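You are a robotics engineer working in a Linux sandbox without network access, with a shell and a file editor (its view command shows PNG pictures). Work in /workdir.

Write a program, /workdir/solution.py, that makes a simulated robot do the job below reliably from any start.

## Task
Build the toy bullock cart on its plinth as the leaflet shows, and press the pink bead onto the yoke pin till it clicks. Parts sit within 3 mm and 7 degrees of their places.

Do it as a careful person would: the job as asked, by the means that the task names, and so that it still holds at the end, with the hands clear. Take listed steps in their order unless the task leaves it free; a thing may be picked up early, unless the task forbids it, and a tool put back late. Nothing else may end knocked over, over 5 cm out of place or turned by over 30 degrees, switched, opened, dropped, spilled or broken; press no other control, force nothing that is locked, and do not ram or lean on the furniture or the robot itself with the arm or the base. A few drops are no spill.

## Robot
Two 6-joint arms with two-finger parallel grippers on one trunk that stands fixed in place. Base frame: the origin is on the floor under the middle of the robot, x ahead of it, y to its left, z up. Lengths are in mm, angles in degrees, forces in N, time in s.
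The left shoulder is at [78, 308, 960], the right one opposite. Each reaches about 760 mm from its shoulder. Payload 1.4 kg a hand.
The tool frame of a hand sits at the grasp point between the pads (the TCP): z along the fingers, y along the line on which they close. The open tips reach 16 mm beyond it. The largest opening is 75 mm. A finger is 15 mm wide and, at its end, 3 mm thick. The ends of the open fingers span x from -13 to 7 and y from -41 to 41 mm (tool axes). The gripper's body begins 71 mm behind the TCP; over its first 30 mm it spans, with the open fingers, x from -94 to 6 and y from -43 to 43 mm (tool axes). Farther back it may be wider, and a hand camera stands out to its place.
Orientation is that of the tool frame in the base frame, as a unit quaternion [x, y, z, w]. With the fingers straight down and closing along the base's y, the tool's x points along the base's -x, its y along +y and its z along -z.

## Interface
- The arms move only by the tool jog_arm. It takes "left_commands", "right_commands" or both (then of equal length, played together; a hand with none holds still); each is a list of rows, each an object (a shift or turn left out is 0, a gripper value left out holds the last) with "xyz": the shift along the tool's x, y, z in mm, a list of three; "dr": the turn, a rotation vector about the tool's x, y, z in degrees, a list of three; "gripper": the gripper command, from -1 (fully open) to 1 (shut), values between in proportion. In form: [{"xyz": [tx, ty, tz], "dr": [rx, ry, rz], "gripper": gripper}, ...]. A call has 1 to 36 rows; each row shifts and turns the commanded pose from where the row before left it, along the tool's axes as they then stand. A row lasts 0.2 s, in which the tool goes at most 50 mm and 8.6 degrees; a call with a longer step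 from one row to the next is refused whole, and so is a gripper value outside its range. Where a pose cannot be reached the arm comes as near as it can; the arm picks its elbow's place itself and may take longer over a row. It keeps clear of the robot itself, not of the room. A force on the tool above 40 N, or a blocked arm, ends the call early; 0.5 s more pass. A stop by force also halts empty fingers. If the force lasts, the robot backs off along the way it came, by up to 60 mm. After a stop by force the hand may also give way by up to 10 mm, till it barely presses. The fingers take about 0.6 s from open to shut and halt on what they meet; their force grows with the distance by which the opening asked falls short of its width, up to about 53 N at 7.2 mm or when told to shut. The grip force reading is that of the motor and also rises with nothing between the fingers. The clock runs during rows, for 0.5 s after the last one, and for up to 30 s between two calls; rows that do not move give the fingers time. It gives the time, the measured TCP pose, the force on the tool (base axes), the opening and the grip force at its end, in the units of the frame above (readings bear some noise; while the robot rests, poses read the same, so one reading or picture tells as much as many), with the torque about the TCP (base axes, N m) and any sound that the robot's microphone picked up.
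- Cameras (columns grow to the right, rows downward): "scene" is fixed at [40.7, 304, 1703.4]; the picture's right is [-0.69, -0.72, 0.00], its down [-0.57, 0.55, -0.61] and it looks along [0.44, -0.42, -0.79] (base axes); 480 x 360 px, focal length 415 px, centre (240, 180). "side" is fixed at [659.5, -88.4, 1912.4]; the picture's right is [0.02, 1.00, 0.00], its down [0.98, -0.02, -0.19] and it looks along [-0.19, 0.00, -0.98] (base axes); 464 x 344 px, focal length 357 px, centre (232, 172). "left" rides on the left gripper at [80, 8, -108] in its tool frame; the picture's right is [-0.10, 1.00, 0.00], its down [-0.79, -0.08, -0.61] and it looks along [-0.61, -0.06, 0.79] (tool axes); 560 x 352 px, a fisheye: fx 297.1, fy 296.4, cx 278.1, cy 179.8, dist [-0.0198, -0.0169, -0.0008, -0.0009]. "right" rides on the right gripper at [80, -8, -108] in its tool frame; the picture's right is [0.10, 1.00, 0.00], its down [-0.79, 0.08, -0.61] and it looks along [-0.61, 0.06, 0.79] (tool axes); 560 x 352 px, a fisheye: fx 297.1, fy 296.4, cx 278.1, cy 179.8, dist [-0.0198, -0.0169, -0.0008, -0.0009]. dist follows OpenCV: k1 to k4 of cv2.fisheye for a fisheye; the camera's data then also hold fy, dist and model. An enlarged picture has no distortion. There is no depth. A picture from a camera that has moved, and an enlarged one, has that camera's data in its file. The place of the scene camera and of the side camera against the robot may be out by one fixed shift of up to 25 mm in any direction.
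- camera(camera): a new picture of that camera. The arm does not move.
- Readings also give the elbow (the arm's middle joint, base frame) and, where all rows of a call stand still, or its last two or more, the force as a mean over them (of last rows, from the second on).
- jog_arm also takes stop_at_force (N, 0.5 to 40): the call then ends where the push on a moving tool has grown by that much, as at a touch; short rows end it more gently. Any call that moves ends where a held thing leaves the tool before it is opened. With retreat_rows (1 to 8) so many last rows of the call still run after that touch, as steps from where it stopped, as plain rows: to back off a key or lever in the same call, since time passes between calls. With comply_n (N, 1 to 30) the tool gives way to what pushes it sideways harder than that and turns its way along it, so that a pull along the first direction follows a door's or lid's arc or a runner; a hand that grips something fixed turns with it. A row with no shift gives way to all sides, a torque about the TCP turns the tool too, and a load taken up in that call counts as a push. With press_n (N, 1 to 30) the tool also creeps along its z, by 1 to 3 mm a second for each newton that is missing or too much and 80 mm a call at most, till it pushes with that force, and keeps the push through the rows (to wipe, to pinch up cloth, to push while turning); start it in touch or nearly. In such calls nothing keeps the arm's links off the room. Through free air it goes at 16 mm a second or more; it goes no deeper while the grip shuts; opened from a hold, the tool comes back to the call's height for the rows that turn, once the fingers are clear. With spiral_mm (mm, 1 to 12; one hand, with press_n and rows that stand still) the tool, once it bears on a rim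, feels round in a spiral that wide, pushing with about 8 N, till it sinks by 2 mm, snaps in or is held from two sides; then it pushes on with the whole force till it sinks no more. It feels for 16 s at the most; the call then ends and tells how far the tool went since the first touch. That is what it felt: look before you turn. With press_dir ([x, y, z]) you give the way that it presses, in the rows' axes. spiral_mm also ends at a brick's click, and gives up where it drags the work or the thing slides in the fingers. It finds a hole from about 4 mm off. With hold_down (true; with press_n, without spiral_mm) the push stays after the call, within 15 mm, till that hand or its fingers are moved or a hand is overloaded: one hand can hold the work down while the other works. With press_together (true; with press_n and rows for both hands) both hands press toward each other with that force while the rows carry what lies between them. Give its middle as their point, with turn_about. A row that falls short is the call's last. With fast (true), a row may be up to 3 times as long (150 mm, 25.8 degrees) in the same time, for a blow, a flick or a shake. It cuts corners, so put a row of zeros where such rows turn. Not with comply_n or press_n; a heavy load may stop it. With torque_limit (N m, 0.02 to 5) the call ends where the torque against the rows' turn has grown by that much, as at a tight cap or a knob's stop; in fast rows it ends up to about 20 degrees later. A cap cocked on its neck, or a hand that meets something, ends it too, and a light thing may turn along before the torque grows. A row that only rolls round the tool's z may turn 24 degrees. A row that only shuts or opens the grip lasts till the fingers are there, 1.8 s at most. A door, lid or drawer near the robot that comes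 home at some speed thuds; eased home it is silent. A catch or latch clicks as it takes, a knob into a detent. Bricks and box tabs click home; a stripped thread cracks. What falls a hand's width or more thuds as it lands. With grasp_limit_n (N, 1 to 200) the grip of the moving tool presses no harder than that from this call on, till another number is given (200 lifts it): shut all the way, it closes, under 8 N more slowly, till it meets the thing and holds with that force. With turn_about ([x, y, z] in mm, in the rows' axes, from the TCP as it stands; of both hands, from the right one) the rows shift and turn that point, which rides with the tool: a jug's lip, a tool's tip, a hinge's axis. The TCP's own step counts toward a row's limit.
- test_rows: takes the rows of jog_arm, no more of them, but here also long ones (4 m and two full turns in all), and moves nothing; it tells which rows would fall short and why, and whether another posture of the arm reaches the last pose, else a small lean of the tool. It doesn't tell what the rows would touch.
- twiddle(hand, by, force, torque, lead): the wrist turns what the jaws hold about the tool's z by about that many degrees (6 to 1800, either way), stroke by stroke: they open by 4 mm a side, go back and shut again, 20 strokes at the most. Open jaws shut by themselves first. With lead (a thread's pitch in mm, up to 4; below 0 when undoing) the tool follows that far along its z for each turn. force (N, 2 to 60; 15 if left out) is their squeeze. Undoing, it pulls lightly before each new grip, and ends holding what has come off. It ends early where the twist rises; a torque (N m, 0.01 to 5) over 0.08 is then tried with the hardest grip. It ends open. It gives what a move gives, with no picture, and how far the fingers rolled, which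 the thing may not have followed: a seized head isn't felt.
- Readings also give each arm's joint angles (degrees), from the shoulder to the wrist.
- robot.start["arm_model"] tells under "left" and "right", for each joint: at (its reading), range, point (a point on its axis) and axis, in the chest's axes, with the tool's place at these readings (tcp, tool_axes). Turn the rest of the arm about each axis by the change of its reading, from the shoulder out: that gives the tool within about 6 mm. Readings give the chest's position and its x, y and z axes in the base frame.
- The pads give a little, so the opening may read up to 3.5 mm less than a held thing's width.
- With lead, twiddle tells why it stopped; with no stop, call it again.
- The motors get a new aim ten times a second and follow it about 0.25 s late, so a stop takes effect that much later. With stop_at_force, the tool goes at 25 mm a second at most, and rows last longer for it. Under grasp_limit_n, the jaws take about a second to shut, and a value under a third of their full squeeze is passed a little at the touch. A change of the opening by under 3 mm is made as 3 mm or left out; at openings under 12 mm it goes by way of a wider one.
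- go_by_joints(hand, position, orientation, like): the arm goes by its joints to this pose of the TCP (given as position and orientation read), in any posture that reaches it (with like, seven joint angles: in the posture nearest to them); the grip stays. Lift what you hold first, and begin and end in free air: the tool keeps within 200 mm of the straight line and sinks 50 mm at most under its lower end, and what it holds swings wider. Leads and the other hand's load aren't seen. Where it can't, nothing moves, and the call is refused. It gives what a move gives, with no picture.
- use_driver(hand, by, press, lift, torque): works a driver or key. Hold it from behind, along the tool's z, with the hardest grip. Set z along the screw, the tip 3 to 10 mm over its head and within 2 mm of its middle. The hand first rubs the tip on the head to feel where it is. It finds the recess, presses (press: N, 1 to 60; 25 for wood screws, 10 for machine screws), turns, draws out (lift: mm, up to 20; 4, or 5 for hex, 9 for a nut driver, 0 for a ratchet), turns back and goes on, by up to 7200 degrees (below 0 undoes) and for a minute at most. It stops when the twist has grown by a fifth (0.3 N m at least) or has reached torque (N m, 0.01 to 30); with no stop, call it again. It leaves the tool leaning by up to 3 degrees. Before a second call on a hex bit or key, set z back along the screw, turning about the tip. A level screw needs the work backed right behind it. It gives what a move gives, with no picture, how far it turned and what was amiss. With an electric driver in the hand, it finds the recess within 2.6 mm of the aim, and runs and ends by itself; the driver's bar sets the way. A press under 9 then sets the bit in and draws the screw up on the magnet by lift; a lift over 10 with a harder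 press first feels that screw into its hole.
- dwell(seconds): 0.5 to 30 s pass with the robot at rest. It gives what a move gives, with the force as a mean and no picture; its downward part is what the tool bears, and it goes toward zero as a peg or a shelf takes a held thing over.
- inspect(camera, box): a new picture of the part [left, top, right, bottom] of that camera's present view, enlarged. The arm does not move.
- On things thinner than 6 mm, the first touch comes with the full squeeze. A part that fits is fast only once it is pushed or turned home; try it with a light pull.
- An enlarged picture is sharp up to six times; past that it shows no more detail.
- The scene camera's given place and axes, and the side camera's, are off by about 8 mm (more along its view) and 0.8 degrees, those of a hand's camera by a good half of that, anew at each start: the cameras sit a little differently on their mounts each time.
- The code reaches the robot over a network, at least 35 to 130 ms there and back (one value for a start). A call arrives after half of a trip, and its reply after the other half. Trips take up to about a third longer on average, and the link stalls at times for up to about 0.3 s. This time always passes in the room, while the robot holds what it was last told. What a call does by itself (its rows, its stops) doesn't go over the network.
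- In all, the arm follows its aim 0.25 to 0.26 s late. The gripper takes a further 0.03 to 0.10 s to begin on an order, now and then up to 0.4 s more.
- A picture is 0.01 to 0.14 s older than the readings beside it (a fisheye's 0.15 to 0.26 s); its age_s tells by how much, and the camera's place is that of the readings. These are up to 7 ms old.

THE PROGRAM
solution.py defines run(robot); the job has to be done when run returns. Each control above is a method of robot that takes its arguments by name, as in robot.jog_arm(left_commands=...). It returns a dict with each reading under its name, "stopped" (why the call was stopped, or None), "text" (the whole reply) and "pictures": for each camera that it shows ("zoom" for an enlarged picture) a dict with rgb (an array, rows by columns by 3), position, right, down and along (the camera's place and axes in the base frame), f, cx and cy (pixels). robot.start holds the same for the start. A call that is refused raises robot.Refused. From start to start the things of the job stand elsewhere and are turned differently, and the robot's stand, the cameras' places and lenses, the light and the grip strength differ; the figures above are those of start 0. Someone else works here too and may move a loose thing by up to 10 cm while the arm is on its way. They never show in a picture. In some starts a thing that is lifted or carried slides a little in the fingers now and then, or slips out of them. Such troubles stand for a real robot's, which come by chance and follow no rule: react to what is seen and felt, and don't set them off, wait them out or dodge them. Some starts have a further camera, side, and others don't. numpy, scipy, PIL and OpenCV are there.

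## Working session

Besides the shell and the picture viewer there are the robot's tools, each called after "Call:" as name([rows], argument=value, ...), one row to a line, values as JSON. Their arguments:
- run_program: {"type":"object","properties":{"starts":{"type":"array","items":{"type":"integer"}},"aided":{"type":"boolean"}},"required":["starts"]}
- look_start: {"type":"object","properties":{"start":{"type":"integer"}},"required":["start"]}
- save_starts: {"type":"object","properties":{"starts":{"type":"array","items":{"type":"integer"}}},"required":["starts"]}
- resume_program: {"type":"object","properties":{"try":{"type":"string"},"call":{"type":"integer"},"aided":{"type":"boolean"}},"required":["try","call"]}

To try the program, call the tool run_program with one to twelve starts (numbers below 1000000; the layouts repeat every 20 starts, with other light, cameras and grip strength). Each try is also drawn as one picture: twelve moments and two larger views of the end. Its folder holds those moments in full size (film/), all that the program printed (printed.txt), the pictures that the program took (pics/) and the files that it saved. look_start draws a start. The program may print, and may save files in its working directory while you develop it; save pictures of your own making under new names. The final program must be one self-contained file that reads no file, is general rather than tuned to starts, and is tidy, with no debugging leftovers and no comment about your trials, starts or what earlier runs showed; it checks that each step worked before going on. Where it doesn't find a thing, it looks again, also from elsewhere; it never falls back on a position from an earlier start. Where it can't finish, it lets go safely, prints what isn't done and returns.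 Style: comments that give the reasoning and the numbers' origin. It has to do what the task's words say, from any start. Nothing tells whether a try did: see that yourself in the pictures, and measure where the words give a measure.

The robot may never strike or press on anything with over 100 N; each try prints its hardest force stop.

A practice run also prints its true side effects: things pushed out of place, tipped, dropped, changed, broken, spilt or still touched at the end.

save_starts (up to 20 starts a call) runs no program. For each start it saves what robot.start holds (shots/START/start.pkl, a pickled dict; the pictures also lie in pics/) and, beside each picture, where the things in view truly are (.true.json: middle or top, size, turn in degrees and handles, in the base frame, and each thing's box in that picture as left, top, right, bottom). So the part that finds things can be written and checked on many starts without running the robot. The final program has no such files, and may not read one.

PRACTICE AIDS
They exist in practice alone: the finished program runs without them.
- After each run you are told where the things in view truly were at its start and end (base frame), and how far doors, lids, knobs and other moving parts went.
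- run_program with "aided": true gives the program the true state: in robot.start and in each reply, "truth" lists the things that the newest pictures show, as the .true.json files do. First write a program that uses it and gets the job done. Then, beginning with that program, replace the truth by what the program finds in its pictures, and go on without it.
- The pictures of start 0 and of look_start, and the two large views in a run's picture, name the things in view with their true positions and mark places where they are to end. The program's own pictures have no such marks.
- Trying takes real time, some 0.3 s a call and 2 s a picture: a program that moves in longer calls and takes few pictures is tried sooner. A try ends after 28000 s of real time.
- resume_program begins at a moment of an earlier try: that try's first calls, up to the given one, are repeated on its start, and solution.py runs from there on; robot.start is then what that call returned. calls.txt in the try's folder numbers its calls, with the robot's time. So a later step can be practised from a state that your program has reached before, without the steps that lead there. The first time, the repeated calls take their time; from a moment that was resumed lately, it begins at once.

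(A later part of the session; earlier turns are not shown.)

```bash
cd /workdir; cat hook.py
```

```text
"""dev hook: appended to the built solution; records replies, draws pictures, logs"""
import sys,os,time,pickle,numpy as np,cv2
sys.path.insert(0,'/workdir')
import dev
LOG=[]
class Rec:
    def __init__(s,robot): s.robot=robot; s.start=robot.start; s.Refused=robot.Refused; s.n=0; s.t=0; s.t0=time.time(); s.limit=json.load(open('/workdir/plan.json')).get('limit',9000); s.f=open('replies.pkl','wb'); pickle.dump(('start',{},robot.start),s.f)
    def __getattr__(s,name):
        def call(**k):
            if time.time()-s.t0>s.limit: raise TimeoutError
            r=getattr(s.robot,name)(**k); s.n+=1; s.t=r.get('t',s.t); pickle.dump((name,k,r),s.f); s.f.flush(); s.last=r; return r
        return call
class Replay:
    class Refused(Exception): pass
    def __init__(s,run,upto=10**9): s.f=open('/workdir/runs/%s/replies.pkl'%run,'rb'); s.start=pickle.load(s.f)[2]; s.n=0; s.t=0; s.upto=upto
    def __getattr__(s,name):
        def call(**k):
            if s.n>=s.upto: raise EOFError
            n,k0,r=pickle.load(s.f); s.n+=1; s.t=r.get('t',s.t); s.last=r
            if n!=name: raise EOFError('diverged at %d: %s vs %s'%(s.n,n,name))
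            return r
        return call
def install(ns,robot,draw='o'):
    t0=time.time(); np.set_printoptions(suppress=True,linewidth=200,legacy='1.25')
    LOG[:]=[open('log.txt','w')]
    def log(*w):
        print('[%d %.0f/%.0f]'%(robot.n,robot.t,time.time()-t0),*w,flush=True,file=LOG[0])
        if w and w[0]=='TROUBLE': print(robot.n,*w[1:])
    ns['log']=log
    if draw: os.makedirs(draw,exist_ok=True)
    look=ns['Robot'].read
    def look2(self,picture,*focus):
        p=look(self,picture,*focus); camera=p.camera
        if draw:
            p.raw=robot.last['pictures']['zoom']['rgb']
            im=dev.overlay(self.world,p,scale=1.5,flip=camera.hand is not None,edges=getattr(p,'edges',[]))
            cv2.imwrite('%s/%04d.jpg'%(draw,robot.n),im[...,::-1],[1,88])
        log('    look',camera.name,'j%d'%p.jolt,' '.join('%s %.2f'%(t.name.split()[-1][:5],v) for t,v in p.support.items() if t in focus or v<.45 and t.name!='finger'))
        return p
    ns['Robot'].read=look2
    find=ns['World'].find
    def find2(self,thing,odds,allowed,*a):
        del ns['DEBUG'][:]; r=find(self,thing,odds,allowed,*a); b=sorted(ns['DEBUG'],key=lambda d:-d[3])[:2]
        log('    find',thing.name,r,(thing.middle().round(),thing.pose()[:3,2].round(2)) if r else '',['%.0f %.2f %.0f'%d[1:4] for d in b]); return r
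    ns['World'].find=find2
    return log


import io,types,traceback,json,glob
def dump(ns,job,path):
    class P(pickle.Pickler):
        def persistent_id(s,o):
            if isinstance(o,(Rec,Replay)): return ('robot',)
            if isinstance(o,type) and ns.get(o.__name__) is o and o.__module__==ns['Job'].__module__: return ('class',o.__name__)
            for k,v in named.items():
                if o is v: return ('obj',k)
        def reducer_override(s,o):
            if type(o).__module__==ns['Job'].__module__ and ns.get(type(o).__name__) is type(o):
                return (blank,(type(o),),o.__dict__)
            return NotImplemented
    w=job.world; named={}
    for k,v in w.kinds.items(): named['k'+k]=v; named['s'+k]=v.shape
    ids={id(v):k for k,v in named.items()}
    def pid(s,o):
        if isinstance(o,(Rec,Replay)): return ('robot',)
        if isinstance(o,type) and ns.get(o.__name__) is o and o.__module__==ns['Job'].__module__: return ('class',o.__name__)
        if id(o) in ids: return ('obj',ids[id(o)])
    P.persistent_id=pid
    P(open(path,'wb')).dump(job)
def blank(c): return object.__new__(c)
def load(ns,robot,path):
    kinds=ns['make_kinds']()
    class U(pickle.Unpickler):
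        def persistent_load(s,p):
            if p[0]=='robot': return robot
            if p[0]=='class': return ns[p[1]]
            return kinds[p[1][1:]] if p[1][0]=='k' else kinds[p[1][1:]].shape
    return U(open(path,'rb')).load()
def main(ns,robot,draw='o'):
    robot=Rec(robot); log=install(ns,robot,draw); os.makedirs('ck',exist_ok=True); job=None
    t=robot.start.get('t',0)
    if t>0:   # resumed: take the checkpoint with this robot time
        for f in sorted(glob.glob('/workdir/runs/*/ck/*.json'),reverse=True):
            c=json.load(open(f))
            if c['start']==os.getcwd().split('start')[-1] and abs(c['t']-t)<0.06:
                job=load(ns,robot,f[:-5]+'.pkl'); robot.n=c['n']; robot.t=t; log('resumed',f); break
        else: print('no checkpoint for t',t); return
    def checkpoint(job):
        dump(ns,job,'ck/%04d.pkl'%robot.n); json.dump(dict(t=robot.t,n=robot.n,start=os.getcwd().split('start')[-1]),open('ck/%04d.json'%robot.n,'w')); log('CHECKPOINT',robot.n,len(job.fitted))
    ns['checkpoint']=checkpoint
    job=job or ns['Job'](robot)
    try: ns.get('experiment',ns['Job'].build)(job); end='DONE'
    except Exception as e: traceback.print_exc(file=LOG[0]); end='FAILED %r'%e
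    log(end); print(end,'fitted',len(job.fitted),'calls',robot.n,'t %.0f'%robot.t)
```

View /workdir/runs/028_start33/film.png

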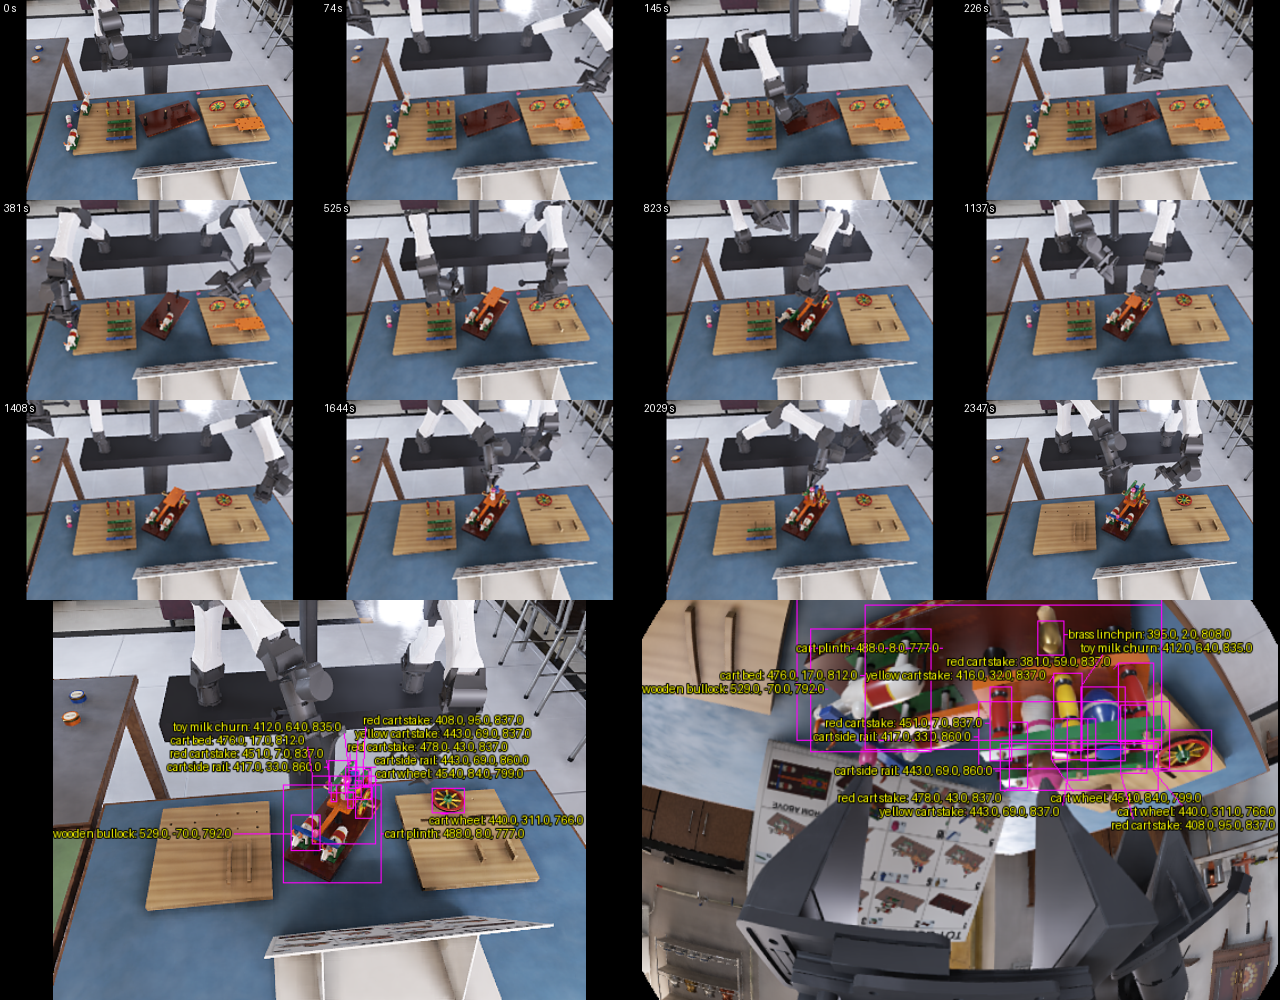

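```bash
cd /workdir; grep -n "TROUBLE\|pick\|^fit\|put \| fit \|plinth to" runs/028_start33/log.txt | cut -c1-190 | head -100
```

```text
33:[23 46/91] plinth to [483.  15. 740.] [  0.   0. -35.] cost 111 stay 238 of 72
35:[23 46/91] pick plinth left cost 1.3 direct w 15.8 at [506.   0. 804.] z [ 0.43  0.25 -0.87] grasp [-21.   1.  64.] q [-46.  61.  61.  50.  28. 105.]
46:[37 98/133] TROUBLE the plinth slipped out of the left hand
49:[41 104/158] plinth to [483.  15. 740.] [  0.   0. -35.] cost 114 stay 240 of 70
51:[41 104/158] pick plinth right cost 1.5 direct w 15.8 at [500.   0. 805.] z [-0.15  0.49 -0.86] grasp [-22.  -0.  64.] q [20. 64. 57. 55. 31. 98.]
73:[65 160/214] TROUBLE the fingers do not get round the plinth
76:[69 165/240] plinth to [483.   5. 740.] [  0.   0. -35.] cost 116 stay 251 of 70
78:[69 165/240] pick plinth left cost 1.9 direct w 15.8 at [497.  -3. 803.] z [ 0.56  0.35 -0.75] grasp [-21.   2.  63.] q [-43.  61.  56.  49.  39. -69.]
99:[91 220/288] TROUBLE the fingers do not get round the plinth
102:[95 226/316] plinth to [483.   5. 740.] [  0.   0. -35.] cost 115 stay 243 of 70
104:[95 226/316] pick plinth left cost 2.1 direct w 15.8 at [497.   2. 808.] z [ 0.26  0.17 -0.95] grasp [-21.   2.  69.] q [-44.  62.  54.  59.  17. 106.]
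112:[103 262/343] put plinth at [483.   5. 740.] up [0. 0. 1.] z [-0.12 -0.3  -0.95]
117:[109 276/364] pick bullock right cost 0.6 direct w 28.2 at [ 433. -382.  806.] z [-0.15 -0.22 -0.96] grasp [-12.  -1.  50.] q [ -8.  51.  73.  64. -13.   7.]
125:[117 290/381] fit bullock at [552.   4. 749.] z [ 0.24  0.15 -0.96] q [  37.   59.   59.   45.   -2. -105.]
192:[174 374/533] pick bullock right cost 0.9 direct w 28.2 at [ 590. -413.  807.] z [ 0.5  -0.05 -0.86] grasp [-14.   0.  50.] q [-13.  52.  72.  26.   4.  -3.]
203:[184 391/553] fit bullock at [507. -58. 750.] z [ 0.41 -0.26 -0.87] q [ 33.  52.  69.  47. -26.  68.]
229:[201 411/595] pick bed left cost 5.5 direct w 9.7 at [552. 379. 781.] z [ 0.32  0.   -0.95] grasp [ -0. -50.   5.] q [ 8. 53. 73. 35. -3.  8.]
236:[208 425/615] fit bed at [422.  51. 806.] z [ 0.2   0.24 -0.95] q [-42.  46.  75.  61.  18. -96.]
332:[277 516/768] pick wheel left cost 0.1 direct w 7.9 at [487. 260. 830.] z [ 0.02  0.09 -1.  ] grasp [-45.  -1.  -0.] q [ -2.  40.  84.  55.   4. -91.]
346:[290 535/784] fit wheel at [444.  83. 799.] z [ 0.07 -0.15 -0.99] q [-23.  51.  63.  60.  -7.  16.]
413:[335 593/871] pick wheel left cost 0.1 direct w 7.9 at [489. 385. 831.] z [ 0.02  0.09 -1.  ] grasp [-45.  -1.  -0.] q [ 14.  43.  78.  56.   5. -74.]
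423:[344 608/884] fit wheel at [401.  13. 798.] z [ 0.13  0.   -0.99] q [-47.  53.  58.  64.   6. -11.]
462:[370 663/983] TROUBLE the wheel does not go home
464:[371 665/985] fit wheel at [405.  28. 798.] z [ 0.18  0.01 -0.98] q [-46.  47.  69.  57.   7.  -4.]
477:[382 689/1025] TROUBLE the bed is not where it should be
478:[383 690/1030] put wheel at [490. 300. 797.] up [-0.97  0.21 -0.14] z [ 0.12 -0.15 -0.98]
497:[401 744/1095] TROUBLE audit bed
498:[401 744/1095] TROUBLE audit wheel
505:[404 748/1104] pick bed left cost 4.8 direct w 60.0 at [407.  41. 767.] z [ 0.4  -0.03 -0.92] grasp [-21.   0.  12.] q [-41.  43.  97.  21.  13.  -4.]
511:[408 760/1119] pick bed left cost 0.5 direct w 60.0 at [382.  45. 793.] z [ 0.39  0.23 -0.89] grasp [-21.   0.  12.] q [-48.  47.  84.  44.  26.  -1.]
515:[412 768/1130] TROUBLE the bed is not between the fingers
522:[418 781/1145] pick bed left cost 0.3 direct w 60.0 at [405.  10. 791.] z [ 0.33  0.18 -0.93] grasp [20.  0.  7.] q [-47.  55.  67.  52.  21.   1.]
530:[427 799/1162] fit bed at [429.  64. 806.] z [ 0.09 -0.05 -0.99] q [-33.  55.  60.  59.   0.   6.]
574:[461 845/1242] TROUBLE the bed does not sit right
585:[473 883/1283] TROUBLE audit bullock
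590:[475 887/1293] pick bullock right cost 15.9 via w 28.3 at [466. -92. 771.] z [ 0.6   0.41 -0.69] grasp [-6. 11. 54.] q [  30.   38.  134.  -39.    5. -103.]
594:[480 903/1306] TROUBLE a move of the right arm ended early: stopped in row 4 (right hand): the force on the tool passed its limit at 40 N (the readings are from after the stop); the comm
599:[484 909/1317] pick bullock left cost 16.4 via w 28.2 at [464. -87. 771.] z [ 0.74 -0.02 -0.67] grasp [-11.  11.  50.] q [-54.  62.  69.  15.  35.   6.]
610:[497 938/1343] TROUBLE the fingers do not get round the bullock
616:[503 949/1361] pick bullock left cost 20.1 via w 28.2 at [458. -87. 769.] z [ 0.75  0.06 -0.66] grasp [-11.  11.  50.] q [-55.  64.  64.  21.  41.  -5.]
634:[521 981/1385] put bullock at [536. 270. 756.] up [0. 0. 1.] z [ 0.6  -0.77 -0.2 ]
638:[527 993/1400] pick bullock left cost 1.1 direct w 28.2 at [522. 271. 807.] z [ 0.5   0.23 -0.83] grasp [-14.  -1.  50.] q [-10.  38.  99.  14.  18.  -0.]
653:[542 1016/1421] fit bullock at [513. -50. 749.] z [ 0.53 -0.14 -0.84] q [-42.  57.  62.  30.  15.   4.]
703:[579 1066/1493] pick bed left cost 1.1 direct w 60.0 at [407.  78. 828.] z [ 0.17 -0.13 -0.98] grasp [-21.   0.   7.] q [-32.  37.  89.  42.  -2.   5.]
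707:[581 1070/1499] pick bed left cost 1.2 direct w 60.0 at [415.  77. 814.] z [ 0.24 -0.2  -0.95] grasp [-21.   0.   7.] q [-32.  35.  97.  30.  -3.   7.]
715:[589 1085/1514] fit bed at [431.  64. 806.] z [ 0.24 -0.18 -0.95] q [-32.  35.  95.  33.  -2.   7.]
754:[615 1118/1576] pick wheel left cost 1.0 direct w 7.9 at [476.  95. 838.] z [ 0.23 -0.23 -0.95] grasp [43.  6.  0.] q [-25.  42.  79.  42.  -6.  14.]
761:[622 1131/1586] fit wheel at [458.  94. 798.] z [ 0.1  -0.22 -0.97] q [-21.  54.  58.  58. -10.  17.]
790:[640 1166/1646] TROUBLE there is no way to take the wheel to its place
794:[642 1174/1659] TROUBLE there is no way to take the wheel to its place
799:[647 1196/1679] TROUBLE there is no way to take the wheel to its place
803:[649 1204/1691] TROUBLE there is no way to take the wheel to its place
804:[649 1204/1691] TROUBLE giving up on wheel
807:[649 1204/1692] pick linchpin left cost 0.9 direct w 11.8 at [422. 474. 767.] z [-0.01  0.14 -0.99] grasp [ 0. -1. 17.] q [ 28.  41.  98.  38.   8. -81.]
825:[667 1238/1712] fit linchpin at [388.   5. 803.] z [-0.12 -0.15 -0.98] q [-43.  44.  77.  59. -11.  92.]
861:[690 1272/1762] pick linchpin left cost 27.6 via w 11.8 at [477. 474. 769.] z [ 0.41 -0.54 -0.73] grasp [-6. -6. -1.] q [ 40.  62.  78.  43. -43. -72.]
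865:[692 1282/1770] pick linchpin left cost 1.8 direct w 11.8 at [481. 465. 773.] z [ 0.   -0.07 -1.  ] grasp [ 0.  1. 20.] q [ 28.  58.  67.  57.  -4. -64.]
881:[706 1301/1785] TROUBLE the fingers closed to 0 mm on the linchpin, not to 12 mm
886:[710 1306/1789] pick linchpin left cost 7.0 direct w 11.8 at [486. 483. 762.] z [ 0.18 -0.15 -0.97] grasp [12. -3. 14.] q [ 29.  64.  58.  55. -12. -18.]
893:[717 1318/1798] fit linchpin at [458.  99. 804.] z [-0.1  -0.9  -0.42] q [ -8.  46.  90.  43. -65.  90.]
933:[747 1372/1876] TROUBLE something holds the left arm up
934:[748 1374/1878] put linchpin at [417. 512. 746.] up [ 0.87 -0.5   0.  ] z [-0.06  0.06 -1.  ]
940:[757 1396/1904] pick linchpin left cost 20.9 via w 11.8 at [424. 505. 760.] z [-0.  0. -1.] grasp [13. -3.  9.] q [23. 51. 82. 47.  1. 53.]
948:[765 1409/1916] put linchpin at [520. 246. 762.] up [0. 1. 0.] z [ 0.01  0.04 -1.  ]
952:[771 1420/1931] pick linchpin left cost 9.4 direct w 11.8 at [518. 265. 773.] z [ 0.01 -0.59 -0.81] grasp [11. -3. 17.] q [  3.  54.  75.  52. -36.  93.]
963:[783 1444/1951] fit linchpin at [455.  99. 804.] z [-0.11 -0.76 -0.64] q [ -5.  49.  91.  42. -49. -88.]
1001:[809 1483/2011] pick driver right cost 8.1 direct w 23.5 at [ 500. -456.  763.] z [ 0.08 -0.25 -0.97] grasp [11. -3. 58.] q [-13.  60.  64.  51. -12. -28.]
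1011:[818 1499/2027] fit driver at [443.  39. 815.] z [ 0.99 -0.13  0.  ] q [ 60.  47. 115. -70. -69.   2.]
1012:[821 1507/2037] TROUBLE the driver slipped out of the right hand
1019:[824 1510/2047] pick driver right cost 2.8 direct w 23.5 at [ 505. -454.  761.] z [ 0.75  0.13 -0.65] grasp [ 5. -0. 63.] q [-26.  41. 117. -23.  25. -23.]
1030:[834 1529/2068] fit driver at [442.  38. 815.] z [ 0.59 -0.23 -0.77] q [  56.   47.   74.   50.  -37. -106.]
1067:[858 1564/2144] pick churn right cost 0.3 direct w 18.8 at [ 415. -437.  795.] z [-0.12 -0.28 -0.95] grasp [ 0.  1. 45.] q [-21.  34. 101.  46. -15.  95.]
1077:[867 1583/2168] fit churn at [406.  64. 815.] z [ 0.12  0.32 -0.94] q [ 45.  46.  66.  49.   7. -21.]
1108:[888 1619/2238] pick yellow stake right cost 1.5 direct w 11.2 at [ 410. -177.  797.] z [ 0.35 -0.35 -0.87] grasp [-3.  3. 41.] q [ 25.  29. 111.  32. -27.  71.]
1116:[896 1635/2253] fit yellow stake at [411.  34. 815.] z [ 0.51  0.08 -0.86] q [ 47.  35.  88.  32. -18.  36.]
1145:[916 1659/2289] pick yellow stake right cost 2.3 direct w 11.2 at [ 459. -279.  797.] z [ 0.47 -0.13 -0.88] grasp [-4.  1. 41.] q [  5.  27. 116.  11.  -8.  21.]
1155:[926 1677/2301] fit yellow stake at [437.  70. 815.] z [ 0.52  0.07 -0.85] q [ 47.  46.  68.  40. -19.  37.]
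1185:[945 1706/2346] pick red stake right cost 0.1 direct w 11.2 at [ 413. -279.  793.] z [-0.  -0.1 -1. ] grasp [ 0.  0. 37.] q [ 12.  34. 105.  44.  -2. -76.]
1194:[954 1724/2358] fit red stake at [375.  60. 815.] z [ 0.1  -0.05 -0.99] q [  56.   47.   67.   65.   -6. -102.]
1218:[970 1750/2395] pick red stake right cost 0.2 direct w 11.2 at [ 413. -229.  793.] z [ 0.02 -0.09 -1.  ] grasp [-0.  0. 37.] q [ 20.  31. 109.  39.  -4. -82.]
1228:[980 1768/2407] fit red stake at [446.   8. 816.] z [-0.04  0.08 -1.  ] q [ 31.  52.  58.  69.   5. 102.]
1302:[1031 1844/2511] pick red stake right cost 1.0 direct w 11.2 at [ 462. -228.  792.] z [ 0.13 -0.48 -0.87] grasp [-0.  1. 37.] q [ 15.  42.  90.  50. -27.  94.]
1312:[1041 1860/2522] fit red stake at [401.  96. 815.] z [ 0.52  0.08 -0.85] q [ 52.  45.  72.  38. -22.  42.]
1346:[1064 1896/2576] pick red stake right cost 3.0 direct w 11.2 at [ 460. -175.  796.] z [ 0.33 -0.58 -0.75] grasp [-3.  5. 40.] q [ 27.  42.  91.  47. -39.  90.]
1354:[1072 1912/2590] fit red stake at [473.  43. 815.] z [-0.11  0.67 -0.73] q [ 30.  50.  66.  42.  40. -58.]
1402:[1104 1953/2686] pick rail right cost 9.1 direct w 12.0 at [ 517. -225.  779.] z [ 0.02  0.31 -0.95] grasp [ 4.  0. 15.] q [-2. 54. 76. 51. 18. 90.]
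1413:[1114 1983/2719] fit rail at [411.  33. 855.] z [ 0.27 -0.2  -0.94] q [ 54.  52.  56.  72. -18. -86.]
1457:[1142 2036/2863] pick rail right cost 10.1 direct w 13.4 at [ 559. -220.  781.] z [ 0.23 -0.1  -0.97] grasp [-1. -3. 17.] q [ 16.  54.  72.  41.  -9. -71.]
1473:[1152 2063/2896] put rail at [ 430. -110.  740.] up [0. 0. 1.] z [-0.14  0.02 -0.99]
1477:[1158 2075/2942] pick rail left cost 10.7 direct w 12.0 at [401. -94. 757.] z [ 0.27 -0.16 -0.95] grasp [34.  0. 17.] q [-49.  65.  56.  43.   6. -17.]
1486:[1167 2116/2983] fit rail at [438.  71. 855.] z [ 0.25 -0.18 -0.95] q [-31.  27.  92.  43.  -2.   6.]
1520:[1191 2156/3096] pick yoke right cost 13.8 direct w 12.5 at [ 605. -212.  779.] z [ 0.2   0.5  -0.84] grasp [-10.  -2.  15.] q [  5.  63.  56.  46.  29. -83.]
1537:[1204 2193/3135] fit yoke at [557. -45. 815.] z [ 0.28  0.46 -0.84] q [ 24.  58.  51.  44.  18. -22.]
1588:[1241 2248/3266] pick bead left cost 8.1 direct w 15.1 at [352. 206. 759.] z [ 0.19 -0.54 -0.82] grasp [11. -0. 17.] q [   5.   32.  142.   -4.  -33. -106.]
1600:[1252 2266/3292] fit bead at [556. -45. 822.] z [ 0.13 -0.8  -0.59] q [-26.  57.  60.  25. -41.  44.]
1639:[1280 2309/3397] pick bead right cost 3.1 direct w 15.1 at [553. -51. 843.] z [ 0.4   0.46 -0.8 ] grasp [-5.  5. 18.] q [ 23.  47.  73.  26.  16. -24.]
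1647:[1288 2326/3418] fit bead at [557. -46. 822.] z [ 0.39  0.52 -0.76] q [ 23.  45.  77.  21.  19. -23.]
1651:[1294 2335/3442] TROUBLE a move of the right arm ended early: stopped in row 4 (right hand): the arm was blocked; the commanded pose is now the measured one
```

```bash
cd /workdir; sed -n 35,116p runs/028_start33/log.txt | cut -c1-170
```

```text
[23 46/91] pick plinth left cost 1.3 direct w 15.8 at [506.   0. 804.] z [ 0.43  0.25 -0.87] grasp [-21.   1.  64.] q [-46.  61.  61.  50.  28. 105.]
[26 82/118]     look left j0 plint 0.84
[28 84/122]     look left j0 plint 0.83
[28 84/122]       trim [[-1.2, -0.9, -2.1]] [ 0.    0.    0.    0.   -0.87 -0.68] False
[29 86/123]       trim [[-1.9, -0.2, -3.1]] [ 0.    0.05  0.26  0.   -0.7   0.  ] False
[30 88/124]       trim [[0.2, -1.8, 1.5]] [ 0.    0.   -0.55  0.38 -0.48  0.  ] False
[31 89/125]       trim [[-1.9, 2.1, -1.9]] [-0.02  0.    0.38  0.    0.   -1.43] False
[32 90/126]       trim [[-1.6, 1.6, -1.9]] [-0.02  0.    0.38  0.    0.   -0.64] False
[33 92/127]       trim [[0.9, -2.4, 2.9]] [ 0.    0.   -0.86  0.54 -0.45  0.  ] False
[34 93/128]   grasp error [-1.2 -2.   1. ] [0.6 1.1 1.5]
[35 95/130]   width 15.1
[37 98/133] TROUBLE the plinth slipped out of the left hand
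[39 102/136] CHECKPOINT 39 0
[41 104/140]     look left j0 plint 0.82
[41 104/158] plinth to [483.  15. 740.] [  0.   0. -35.] cost 114 stay 240 of 70
[41 104/158]    tightness [0.0]
[41 104/158] pick plinth right cost 1.5 direct w 15.8 at [500.   0. 805.] z [-0.15  0.49 -0.86] grasp [-22.  -0.  64.] q [20. 64. 57. 55. 31. 98.]
[44 133/184]     look right j0 tray 0.10 plint 0.71
[46 136/187]     look right j0 plint 0.81
[46 136/187]       trim [[-2.6, 8.3, 1.3]] [ 0.84  0.    0.   -0.65  0.53  0.  ] False
[47 138/189]       trim [[0.6, 3.3, 3.6]] [ 0.   -0.05  0.   -0.51  1.4   0.  ] False
[48 139/190]       trim [[0.5, 4.0, 4.2]] [ 0.   -0.04  0.   -0.56  1.72  0.  ] False
[49 140/192]       trim [[-0.1, 3.4, 2.3]] [ 0.    0.    0.29 -0.78  1.55  0.  ] False
[50 142/193]       trim [[0.0, 2.9, 0.7]] [ 0.    0.    0.59 -1.19  1.34  0.  ] False
[51 143/195]       trim [[0.3, 2.3, -1.2]] [ 0.    0.    0.91 -1.65  1.03  0.  ] False
[53 145/197]     look right j0 plint 0.81
[53 145/197]       trim [[-0.2, 2.5, -2.8]] [ 0.    0.    1.45 -2.37  1.28  0.  ] False
[54 146/199]       trim [[-0.3, 2.1, -4.8]] [ 0.    0.89  0.   -0.96  1.12  0.  ] False
[55 148/201]       trim [[-1.2, 2.7, -6.0]] [ 0.    1.16  0.   -0.99  1.58  0.  ] False
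[56 149/203]       trim [[-0.8, 2.3, -7.5]] [ 0.    1.3   0.   -1.16  1.37  0.  ] False
[57 150/204]       trim [[-1.4, 1.7, -10.9]] [ 0.    1.64  0.   -1.2   1.19  0.  ] False
[58 152/206]       trim [[-1.5, 1.4, -13.4]] [ 0.    1.91  0.   -1.35  1.08  0.  ] False
[60 153/209]     look right j0 plint 0.79
[60 153/209]       trim [[-2.6, 1.9, -15.8]] [ 0.    2.37  0.   -1.49  1.64  0.  ] False
[61 155/210]       trim [[-4.9, 3.5, -18.3]] [ 0.53  2.15  0.   -1.02  0.    0.  ] False
[62 156/211]       trim [[-8.3, 5.7, -17.3]] [ 1.06  1.61  0.    0.   -1.26  0.  ] False
[63 158/213]       trim [[-8.0, 4.8, -17.6]] [ 0.9   1.75  0.    0.   -0.88  0.  ] False
[64 159/214]       nudge blocked [ 0.7  1.7  0.   0.  -0.8  0. ]
[65 160/214] TROUBLE the fingers do not get round the plinth
[67 163/217] CHECKPOINT 67 0
[69 165/220]     look right j0 plint 0.79
[69 165/240] plinth to [483.   5. 740.] [  0.   0. -35.] cost 116 stay 251 of 70
[69 165/240]    tightness [0.0]
[69 165/240] pick plinth left cost 1.9 direct w 15.8 at [497.  -3. 803.] z [ 0.56  0.35 -0.75] grasp [-21.   2.  63.] q [-43.  61.  56.  49.  39. -69.]
[72 196/264]     look left j1 plint 0.67
[74 199/268]     look left j0 plint 0.73
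[74 199/268]       trim [[-0.8, 3.0, -5.3]] [ 0.    0.    1.39 -1.13  0.64  0.  ] False
[75 201/269]       trim [[-3.0, 3.0, -6.9]] [ 0.02  0.    1.48 -0.79  0.    0.  ] False
[76 202/271]       trim [[-1.6, 1.7, -3.7]] [ 0.02  0.    0.79 -0.42  0.    0.  ] False
[77 204/272]       trim [[0.3, 0.0, 1.7]] [0. 0. 0. 0. 0. 0.] True
[78 204/273]     look left j0 plint 0.68
[78 204/273]       trim [[0.9, 0.0, 2.5]] [ 0.    0.   -0.51  0.47  0.24  0.  ] False
[79 205/274]       trim [[2.1, -1.3, 1.9]] [ 0.    0.   -0.32  0.    0.25 -1.24] False
[80 206/275]       trim [[-2.5, 2.1, -4.0]] [ 0.    0.02  0.76  0.    0.   -0.72] False
[81 208/276]       trim [[-0.9, 0.8, -1.9]] [ 0.02  0.    0.39  0.    0.   -0.92] False
[82 209/277]       trim [[-0.8, 0.9, -1.4]] [0.01 0.04 0.22 0.   0.   0.  ] False
[83 210/278]       nudge blocked [ 0.   0.1 -1.5  0.   0.   0. ]
[85 211/281]     look left j0 plint 0.65
[85 211/281]       trim [[5.5, -5.6, 8.3]] [-0.04  0.   -1.75  0.32  0.    0.  ] False
[86 213/283]       trim [[1.4, -1.7, 2.9]] [-0.04  0.   -0.62  0.25  0.    0.  ] False
[87 214/284]       trim [[2.2, -2.5, 3.1]] [-0.03  0.   -0.62  0.    0.   -0.21] False
[88 215/285]       trim [[-0.9, 1.9, -2.7]] [ 0.    0.    0.67 -0.38  0.28  0.  ] False
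[89 217/286]       trim [[2.3, -2.1, 1.9]] [ 0.03  0.   -0.37  0.    0.   -1.79] False
[90 218/287]       trim [[1.3, -0.9, 0.9]] [ 0.    0.    0.   -0.45  0.15  0.  ] False
[91 220/288] TROUBLE the fingers do not get round the plinth
[93 223/291] CHECKPOINT 93 0
[95 226/296]     look left j0 plint 0.83
[95 226/316] plinth to [483.   5. 740.] [  0.   0. -35.] cost 115 stay 243 of 70
[95 226/316]    tightness [0.0]
[95 226/316] pick plinth left cost 2.1 direct w 15.8 at [497.   2. 808.] z [ 0.26  0.17 -0.95] grasp [-21.   2.  69.] q [-44.  62.  54.  59.  17. 106.]
[97 254/334]     look left j0 plint 0.83
[99 256/337]     look left j0 plint 0.85
[99 256/337]       trim [[1.5, 2.9, -2.1]] [ 0.    0.    0.94 -0.98  1.23  0.  ] False
[100 258/338]       trim [[0.8, 1.5, 0.8]] [ 0.04  0.    0.    0.    0.48 -0.39] False
[101 259/339]       trim [[0.5, -0.5, -0.1]] [0. 0. 0. 0. 0. 0.] True
[101 259/339]   grasp error [0.2 0.7 0.1] [ 0.1 -1.  -0. ]
[102 260/341]   width 14.8
[103 262/343] put plinth at [483.   5. 740.] up [0. 0. 1.] z [-0.12 -0.3  -0.95]
[105 270/355]     look left j0 plint 0.78
[109 276/363]     look left j0 plint 0.86
[109 276/363] CHECKPOINT 109 0
[109 276/364]    tightness [0.0]
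```

```bash
cd /workdir; sed -n 346,478p runs/028_start33/log.txt | cut -c1-170
```

```text
[290 535/784] fit wheel at [444.  83. 799.] z [ 0.07 -0.15 -0.99] q [-23.  51.  63.  60.  -7.  16.]
[292 540/791]     look left j0 bed 0.77 wheel 0.77 leafl 0.21
[292 540/791]    miss [[-4.86, -0.78, 68.2]] was [[-4.6, 1.0, 68.3]] [-2.9 -5.4  0.2] sd [1.08 0.68 0.38]
[293 543/795]    views 26 [(6.7, [-0.22, 0.8, -0.56]), (6.9, [-0.0, 0.82, -0.57]), (7.1, [-0.0, 0.92, -0.4])] took [-0.22  0.8  -0.56]
[294 543/796]     look right j0 bed 0.72 wheel 0.82
[294 543/796]    miss [[-3.96, -1.1, 68.26]] was [[-4.9, -0.8, 68.2]] [-2.7 -5.1  0.4] sd [0.35 0.33 0.28]
[295 545/798]       trim [[-7.4, -12.5, 7.6]] [-0.   -0.92  0.    0.9  -0.72  0.  ] False
[296 546/799]       trim [[-1.8, -14.7, 7.5]] [-0.    0.   -1.71  1.14 -0.89  0.  ] False
[297 547/800]       trim [[-2.6, -12.9, 5.2]] [-0.    0.   -1.16  0.78 -0.77  0.  ] False
[298 549/802]       trim [[-6.1, -9.3, -1.3]] [-0.    0.04  0.3   0.   -0.51  0.  ] False
[299 550/803]       trim [[-2.3, -8.8, 0.9]] [-0.    0.04 -0.31  0.    0.   -0.12] False
[300 552/804]       trim [[-6.5, -5.8, -2.7]] [-0.    0.04  0.6   0.    0.   -0.11] False
[302 553/807]     look left j0 bed 0.79 wheel 0.81 leafl 0.25
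[302 553/807]    miss [[2.88, 1.64, 48.48]] was [[3.2, 0.9, 49.0]] [-0.2 -7.   0.6] sd [0.35 0.24 0.22]
[303 553/809]     look right j0 bed 0.72 wheel 0.82
[303 553/809]    miss [[3.22, 1.49, 48.49]] was [[2.9, 1.6, 48.5]] [-0.1 -6.8  0.5] sd [0.27 0.28 0.25]
[303 553/809]       trim [[-6.1, -6.0, -3.2]] [-0.    0.    0.81 -0.29 -0.27  0.  ] False
[304 555/810]       trim [[-2.6, -6.3, -1.0]] [-0.    0.    0.25 -0.33 -0.28  0.  ] False
[305 556/811]       trim [[1.9, -6.5, 3.7]] [ 0.    0.   -0.9   0.14 -0.37  0.  ] False
[306 558/813]       trim [[-0.9, -4.3, 1.3]] [ 0.67  0.   -0.15  0.   -1.15 -0.4 ] False
[307 559/814]       trim [[-1.2, -4.6, 0.7]] [ 0.6   0.    0.   -0.12 -1.14 -0.28] False
[308 560/815]       trim [[-1.4, -3.2, 0.1]] [0. 0. 0. 0. 0. 0.] True
[309 560/816]     look left j0 bed 0.79 wheel 0.80 leafl 0.17
[309 560/816]    miss [[-0.29, -0.55, 46.25]] was [[-0.1, -0.8, 43.4]] [ 1.5 -9.9  0.4] sd [0.29 0.2  0.19]
[310 560/818]     look right j0 bed 0.69 wheel 0.82
[310 560/818]    miss [[-0.05, -1.29, 45.6]] was [[-0.3, -0.5, 46.3]] [ 1.5 -9.8  0.4] sd [0.25 0.26 0.23]
[311 563/820]       trim [[-9.8, -13.0, 2.6]] [-0.    0.   -0.48  1.3  -0.86  0.  ] False
[312 564/821]       trim [[-5.8, -12.7, 2.0]] [-0.    0.   -0.39  0.49 -0.73  0.  ] False
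[313 565/822]       trim [[-5.6, -10.9, -0.9]] [-0.  0.  0.  0.  0.  0.] True
[314 565/823]     look left j0 bed 0.79 wheel 0.79 leafl 0.20
[314 565/823]    miss [[0.79, -1.89, 49.57]] was [[0.9, -1.8, 52.1]] [-0.3 -6.7  0.7] sd [0.28 0.19 0.18]
[315 565/825]     look right j0 bed 0.72 wheel 0.80
[315 565/825]    miss [[0.67, -1.31, 50.01]] was [[0.8, -1.9, 49.6]] [-0.2 -6.4  0.5] sd [0.25 0.26 0.23]
[315 565/825]       trim [[-4.8, -8.9, -0.7]] [-0.    0.04  0.09  0.    0.   -0.14] False
[316 568/826]       trim [[-3.9, -9.6, 0.7]] [-0.    0.   -0.05  0.   -1.04 -0.34] False
[317 569/827]       trim [[-2.8, -6.8, 0.2]] [-0.  0.  0.  0.  0.  0.] True
[318 569/829]     look left j0 bed 0.80 wheel 0.80 leafl 0.18
[318 569/829]    miss [[-0.65, -1.36, 45.92]] was [[-0.2, -1.7, 47.1]] [-0.  -7.6  0.5] sd [0.26 0.18 0.17]
[319 569/830]     look right j0 bed 0.70 wheel 0.81
[319 569/830]    miss [[-0.37, -1.54, 46.05]] was [[-0.7, -1.4, 45.9]] [ 0.  -7.4  0.4] sd [0.24 0.25 0.23]
[319 569/830]       trim [[-2.3, -5.8, 0.4]] [-0.  0.  0.  0.  0.  0.] True
[320 571/832]    stabbed [[-0.79, 2.02, 31.22]] lag [-0.5 -1.5  1.  -0.5 -0.  -0.6]
[321 571/834]     look left j0 bed 0.76 wheel 0.80
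[321 571/834]    miss [[-0.2, 0.19, 33.92]] was [[-0.2, 1.5, 31.6]] [-1.  -6.9  0.9] sd [0.63 0.39 0.35]
[322 571/836]     look right j0 bed 0.70 wheel 0.80
[322 571/836]    miss [[-0.12, 0.34, 33.67]] was [[-0.2, 0.2, 33.9]] [-0.7 -6.6  0. ] sd [0.33 0.31 0.25]
[323 575/839]    slid [[-0.72, 0.7, 25.01]] lag [-1.5 -1.   0.6  0.1 -3.6 -1.6]
[324 575/841]     look left j0 bed 0.77 wheel 0.80
[324 575/841]    miss [[-1.44, 0.94, 27.49]] was [[-1.5, -0.5, 24.7]] [ 0.3  0.8 -0. ] sd [0.68 0.4  0.29]
[325 575/843]     look right j0 bed 0.72 wheel 0.79
[325 575/843]    miss [[-0.58, 0.83, 27.87]] was [[-1.4, 0.9, 27.5]] [ 0.6  1.5 -0.4] sd [0.34 0.32 0.25]
[326 581/849]    slid [[0.7, 0.47, 9.01]] lag [-0.7 -0.8  0.6 -0.4 -1.5 -0.6]
[327 581/851]     look left j0 bed 0.72 wheel 0.78 tray 0.44
[327 581/851]    miss [[0.62, 0.31, 9.27]] was [[0.0, 0.2, 8.9]] [ 0.  -3.1  0.6] sd [0.75 0.42 0.3 ]
[328 581/853]     look right j0 tray 0.45 bed 0.69 wheel 0.77
[328 581/853]    miss [[0.24, 0.58, 9.02]] was [[0.6, 0.3, 9.3]] [ 0.3 -2.7 -0.3] sd [0.36 0.34 0.24]
[329 588/860]    wiggled [[-0.07, -2.07, -4.21]]
[330 588/862]     look left j0 bed 0.75 wheel 0.77
[330 588/862]    miss [[0.36, 0.29, 0.86]] was [[-0.4, -2.3, -4.6]] [-0.6 -2.3  0.3] sd [0.74 0.43 0.27]
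[331 588/864]     look right j0 bed 0.68 wheel 0.77
[331 588/864]    miss [[0.59, 0.14, 0.7]] was [[0.4, 0.3, 0.9]] [-0.4 -2.1 -0.1] sd [0.36 0.35 0.24]
[334 593/868]     look left j0 bed 0.80 wheel 0.72
[334 593/868]    miss [[-0.51, 0.18, 1.29]] was [[0.0, 0.0, 0.7]] [ 0.1 -0.4 -5.4] sd [0.96 0.51 0.28]
[335 593/870]     look right j0 bed 0.72 wheel 0.72
[335 593/870]    miss [[-0.62, 0.38, 1.23]] was [[-0.5, 0.2, 1.3]] [ 0.1 -0.1 -2.5] sd [0.34 0.24 0.16]
[335 593/870] CHECKPOINT 335 4
[335 593/871]    tightness [0.0]
[335 593/871] pick wheel left cost 0.1 direct w 7.9 at [489. 385. 831.] z [ 0.02  0.09 -1.  ] grasp [-45.  -1.  -0.] q [ 14.  43.  78.  56.   5. -74.]
[337 599/874]     look left j0 wheel 0.77 linch 0.03
[339 601/877]     look left j0 wheel 0.85 linch 0.03
[339 601/877]       trim [[-2.8, -0.8, -8.2]] [-0.03  1.11  0.    0.    0.    0.68] False
[340 603/878]       trim [[-1.0, -0.2, -4.1]] [ 0.    0.    0.96 -1.01  0.02  0.  ] False
[341 604/878]       trim [[-0.7, 0.7, -1.1]] [0. 0. 0. 0. 0. 0.] True
[342 604/880]     look left j0 wheel 0.80 linch 0.11
[342 604/880]       trim [[-0.4, 0.0, -0.6]] [0. 0. 0. 0. 0. 0.] True
[342 604/880]   grasp error [0.  0.4 0.6] [-0.9 -0.   0.1]
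[343 606/882]   width 7.0
[344 608/884] fit wheel at [401.  13. 798.] z [ 0.13  0.   -0.99] q [-47.  53.  58.  64.   6. -11.]
[347 619/899]     look left j0 bed 0.70 wheel 0.78 tray 0.40
[347 619/899]    miss [[5.92, 1.26, 64.76]] was [[3.0, -2.3, 65.8]] [ 0.7  6.4 -0.8] sd [0.93 0.57 0.26]
[348 626/911]    views 26 [(7.8, [0.0, 0.92, -0.39]), (8.2, [0.24, 0.89, -0.39]), (8.6, [0.25, 0.94, -0.21])] took [ 0.    0.92 -0.39]
[349 626/913]     look right j0 bed 0.69 wheel 0.77
[349 626/913]    miss [[6.3, 1.21, 63.55]] was [[6.3, 0.9, 63.8]] [ 0.5  6.5 -1.2] sd [0.35 0.4  0.46]
[350 628/916]       trim [[7.1, 10.1, 2.4]] [ 0.    0.   -0.46  0.99  0.66  0.  ] False
[351 629/918]       trim [[6.0, 8.8, -2.0]] [ 0.    0.    0.53 -0.16  0.44  0.  ] False
[352 630/920]       trim [[6.7, 5.4, 0.6]] [0. 0. 0. 0. 0. 0.] True
[353 630/921]     look left j0 bed 0.64 wheel 0.79 tray 0.41
[353 630/921]    miss [[0.05, -1.63, 48.59]] was [[0.5, -2.5, 48.2]] [-0.3  6.1 -0.9] sd [0.35 0.24 0.2 ]
[354 630/924]     look right j0 bed 0.71 wheel 0.79
[354 630/924]    miss [[0.23, -1.3, 48.35]] was [[0.0, -1.6, 48.6]] [-0.3  6.1 -0.7] sd [0.24 0.26 0.3 ]
[354 630/924]       trim [[5.8, 6.2, 0.3]] [0. 0. 0. 0. 0. 0.] True
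[355 633/928]    stabbed [[2.63, -0.46, 31.44]] lag [ 0.5 -2.   1.3 -0.9 -0.1  1. ]
[356 633/930]     look left j0 bed 0.66 wheel 0.76 bullo 0.43
[356 633/930]    miss [[-1.68, -1.35, 34.03]] was [[3.0, -0.9, 31.5]] [-2.2  1.7 -2.2] sd [0.69 0.38 0.28]
[357 633/933]     look right j0 bed 0.68 wheel 0.78 bullo 0.00
[357 633/933]    miss [[-0.28, -0.5, 33.46]] was [[-1.7, -1.4, 34.0]] [-2.3  2.  -1.3] sd [0.31 0.27 0.31]
[358 637/939]    slid [[0.6, 0.07, 26.39]] lag [ 1.8 -1.4  0.9 -0.1  4.7  2. ]
[359 637/941]     look left j0 bed 0.66 wheel 0.75
[359 637/941]    miss [[-1.62, -1.44, 31.35]] was [[3.9, 0.2, 25.9]] [ 0.3 -2.8 -0. ] sd [0.71 0.4  0.26]
[360 637/943]     look right j0 bed 0.66 wheel 0.78
[360 637/943]    miss [[-0.04, -0.46, 30.79]] was [[-1.6, -1.4, 31.3]] [ 0.3 -2.4 -0.1] sd [0.32 0.27 0.31]
[361 644/950]    slid [[2.52, -0.79, 29.64]] lag [ 1.7 -1.5  0.7 -0.   4.5  1.8]
[362 644/952]     look left j0 bed 0.62 wheel 0.75 bullo 0.34
[362 644/952]    miss [[0.03, -0.07, 33.31]] was [[7.0, -0.9, 28.5]] [ 0.4 -2.1  0.3] sd [0.72 0.4  0.26]
[363 644/954]     look right j0 bed 0.66 wheel 0.80
[363 644/954]    miss [[0.24, 0.33, 32.97]] was [[0.0, -0.1, 33.3]] [ 0.2 -2.   0.2] sd [0.32 0.27 0.3 ]
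[364 651/961]    wiggled [[-0.59, -1.6, 30.31]]
[365 651/962]     look left j0 bed 0.66 wheel 0.74 bullo 0.36
[365 651/962]    miss [[-1.59, -0.87, 33.53]] was [[5.6, -1.9, 29.2]] [-0.2 -1.5 -0.3] sd [0.69 0.39 0.27]
[366 651/964]     look right j0 bed 0.66 wheel 0.80
[366 651/964]    miss [[-0.19, 0.05, 32.9]] was [[-1.6, -0.9, 33.5]] [-0.4 -1.  -0.2] sd [0.32 0.27 0.31]
[367 659/974]    wiggled [[-2.76, -3.83, 9.05]]
[368 659/977]     look left j1 bed 0.68 wheel 0.78 plint 0.18 bullo 0.11
[368 659/977]    miss [[1.36, 0.72, 29.3]] was [[0.5, -3.7, 8.4]] [-4.8  8.4 -1.1] sd [0.84 0.5  0.42]
[369 659/980]     look right j0 bed 0.67 wheel 0.79 plint 0.19
[369 659/980]    miss [[-0.26, 0.16, 29.47]] was [[1.4, 0.7, 29.3]] [-5.   8.7 -1.5] sd [0.31 0.3  0.34]
[370 663/983] TROUBLE the wheel does not go home
[371 665/985] CHECKPOINT 371 4
[371 665/985] fit wheel at [405.  28. 798.] z [ 0.18  0.01 -0.98] q [-46.  47.  69.  57.   7.  -4.]
[374 672/997]     look left j0 bed 0.14 wheel 0.77 wheel 0.05
[374 672/997]    miss [[8.39, 1.4, 60.58]] was [[5.0, -1.7, 63.0]] [-1.1  5.6 -0.3] sd [1.92 1.46 1.12]
[375 678/1005]    views 26 [(7.4, [0.24, 0.89, -0.39]), (7.7, [0.0, 0.92, -0.39]), (8.1, [0.46, 0.8, -0.39])] took [ 0.24  0.89 -0.39]
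[376 678/1008]     look right j0 bed 0.12 wheel 0.66 wheel 0.10
[376 678/1008]    miss [[8.24, 1.98, 60.55]] was [[8.0, 1.6, 60.5]] [-1.1  5.8 -0.5] sd [1.57 1.34 1.17]
[377 682/1011]       trim [[8.7, 10.7, 1.0]] [-0.    0.    0.    0.3   1.74  0.38] False
[378 683/1013]       trim [[7.0, 4.8, 0.4]] [-0.    0.    0.   -0.32  0.82  0.19] False
[379 684/1014]       trim [[4.1, 5.7, 0.1]] [-0.  0.  0.  0.  0.  0.] True
[380 684/1017]     look left j0 bed 0.13 wheel 0.78 wheel 0.03
[380 684/1017]    miss [[-0.87, 0.51, 49.09]] was [[0.0, 0.7, 46.9]] [ 0.5  7.3 -0.2] sd [1.61 1.31 1.1 ]
[381 684/1022]     look right j0 bed 0.17 wheel 0.66 wheel 0.12 plint 0.45
[381 684/1022]    miss [[-0.74, 0.65, 49.05]] was [[-0.9, 0.5, 49.1]] [ 0.5  7.4 -0. ] sd [1.56 1.31 1.13]
[382 689/1025] TROUBLE the bed is not where it should be
[383 690/1030] put wheel at [490. 300. 797.] up [-0.97  0.21 -0.14] z [ 0.12 -0.15 -0.98]
```

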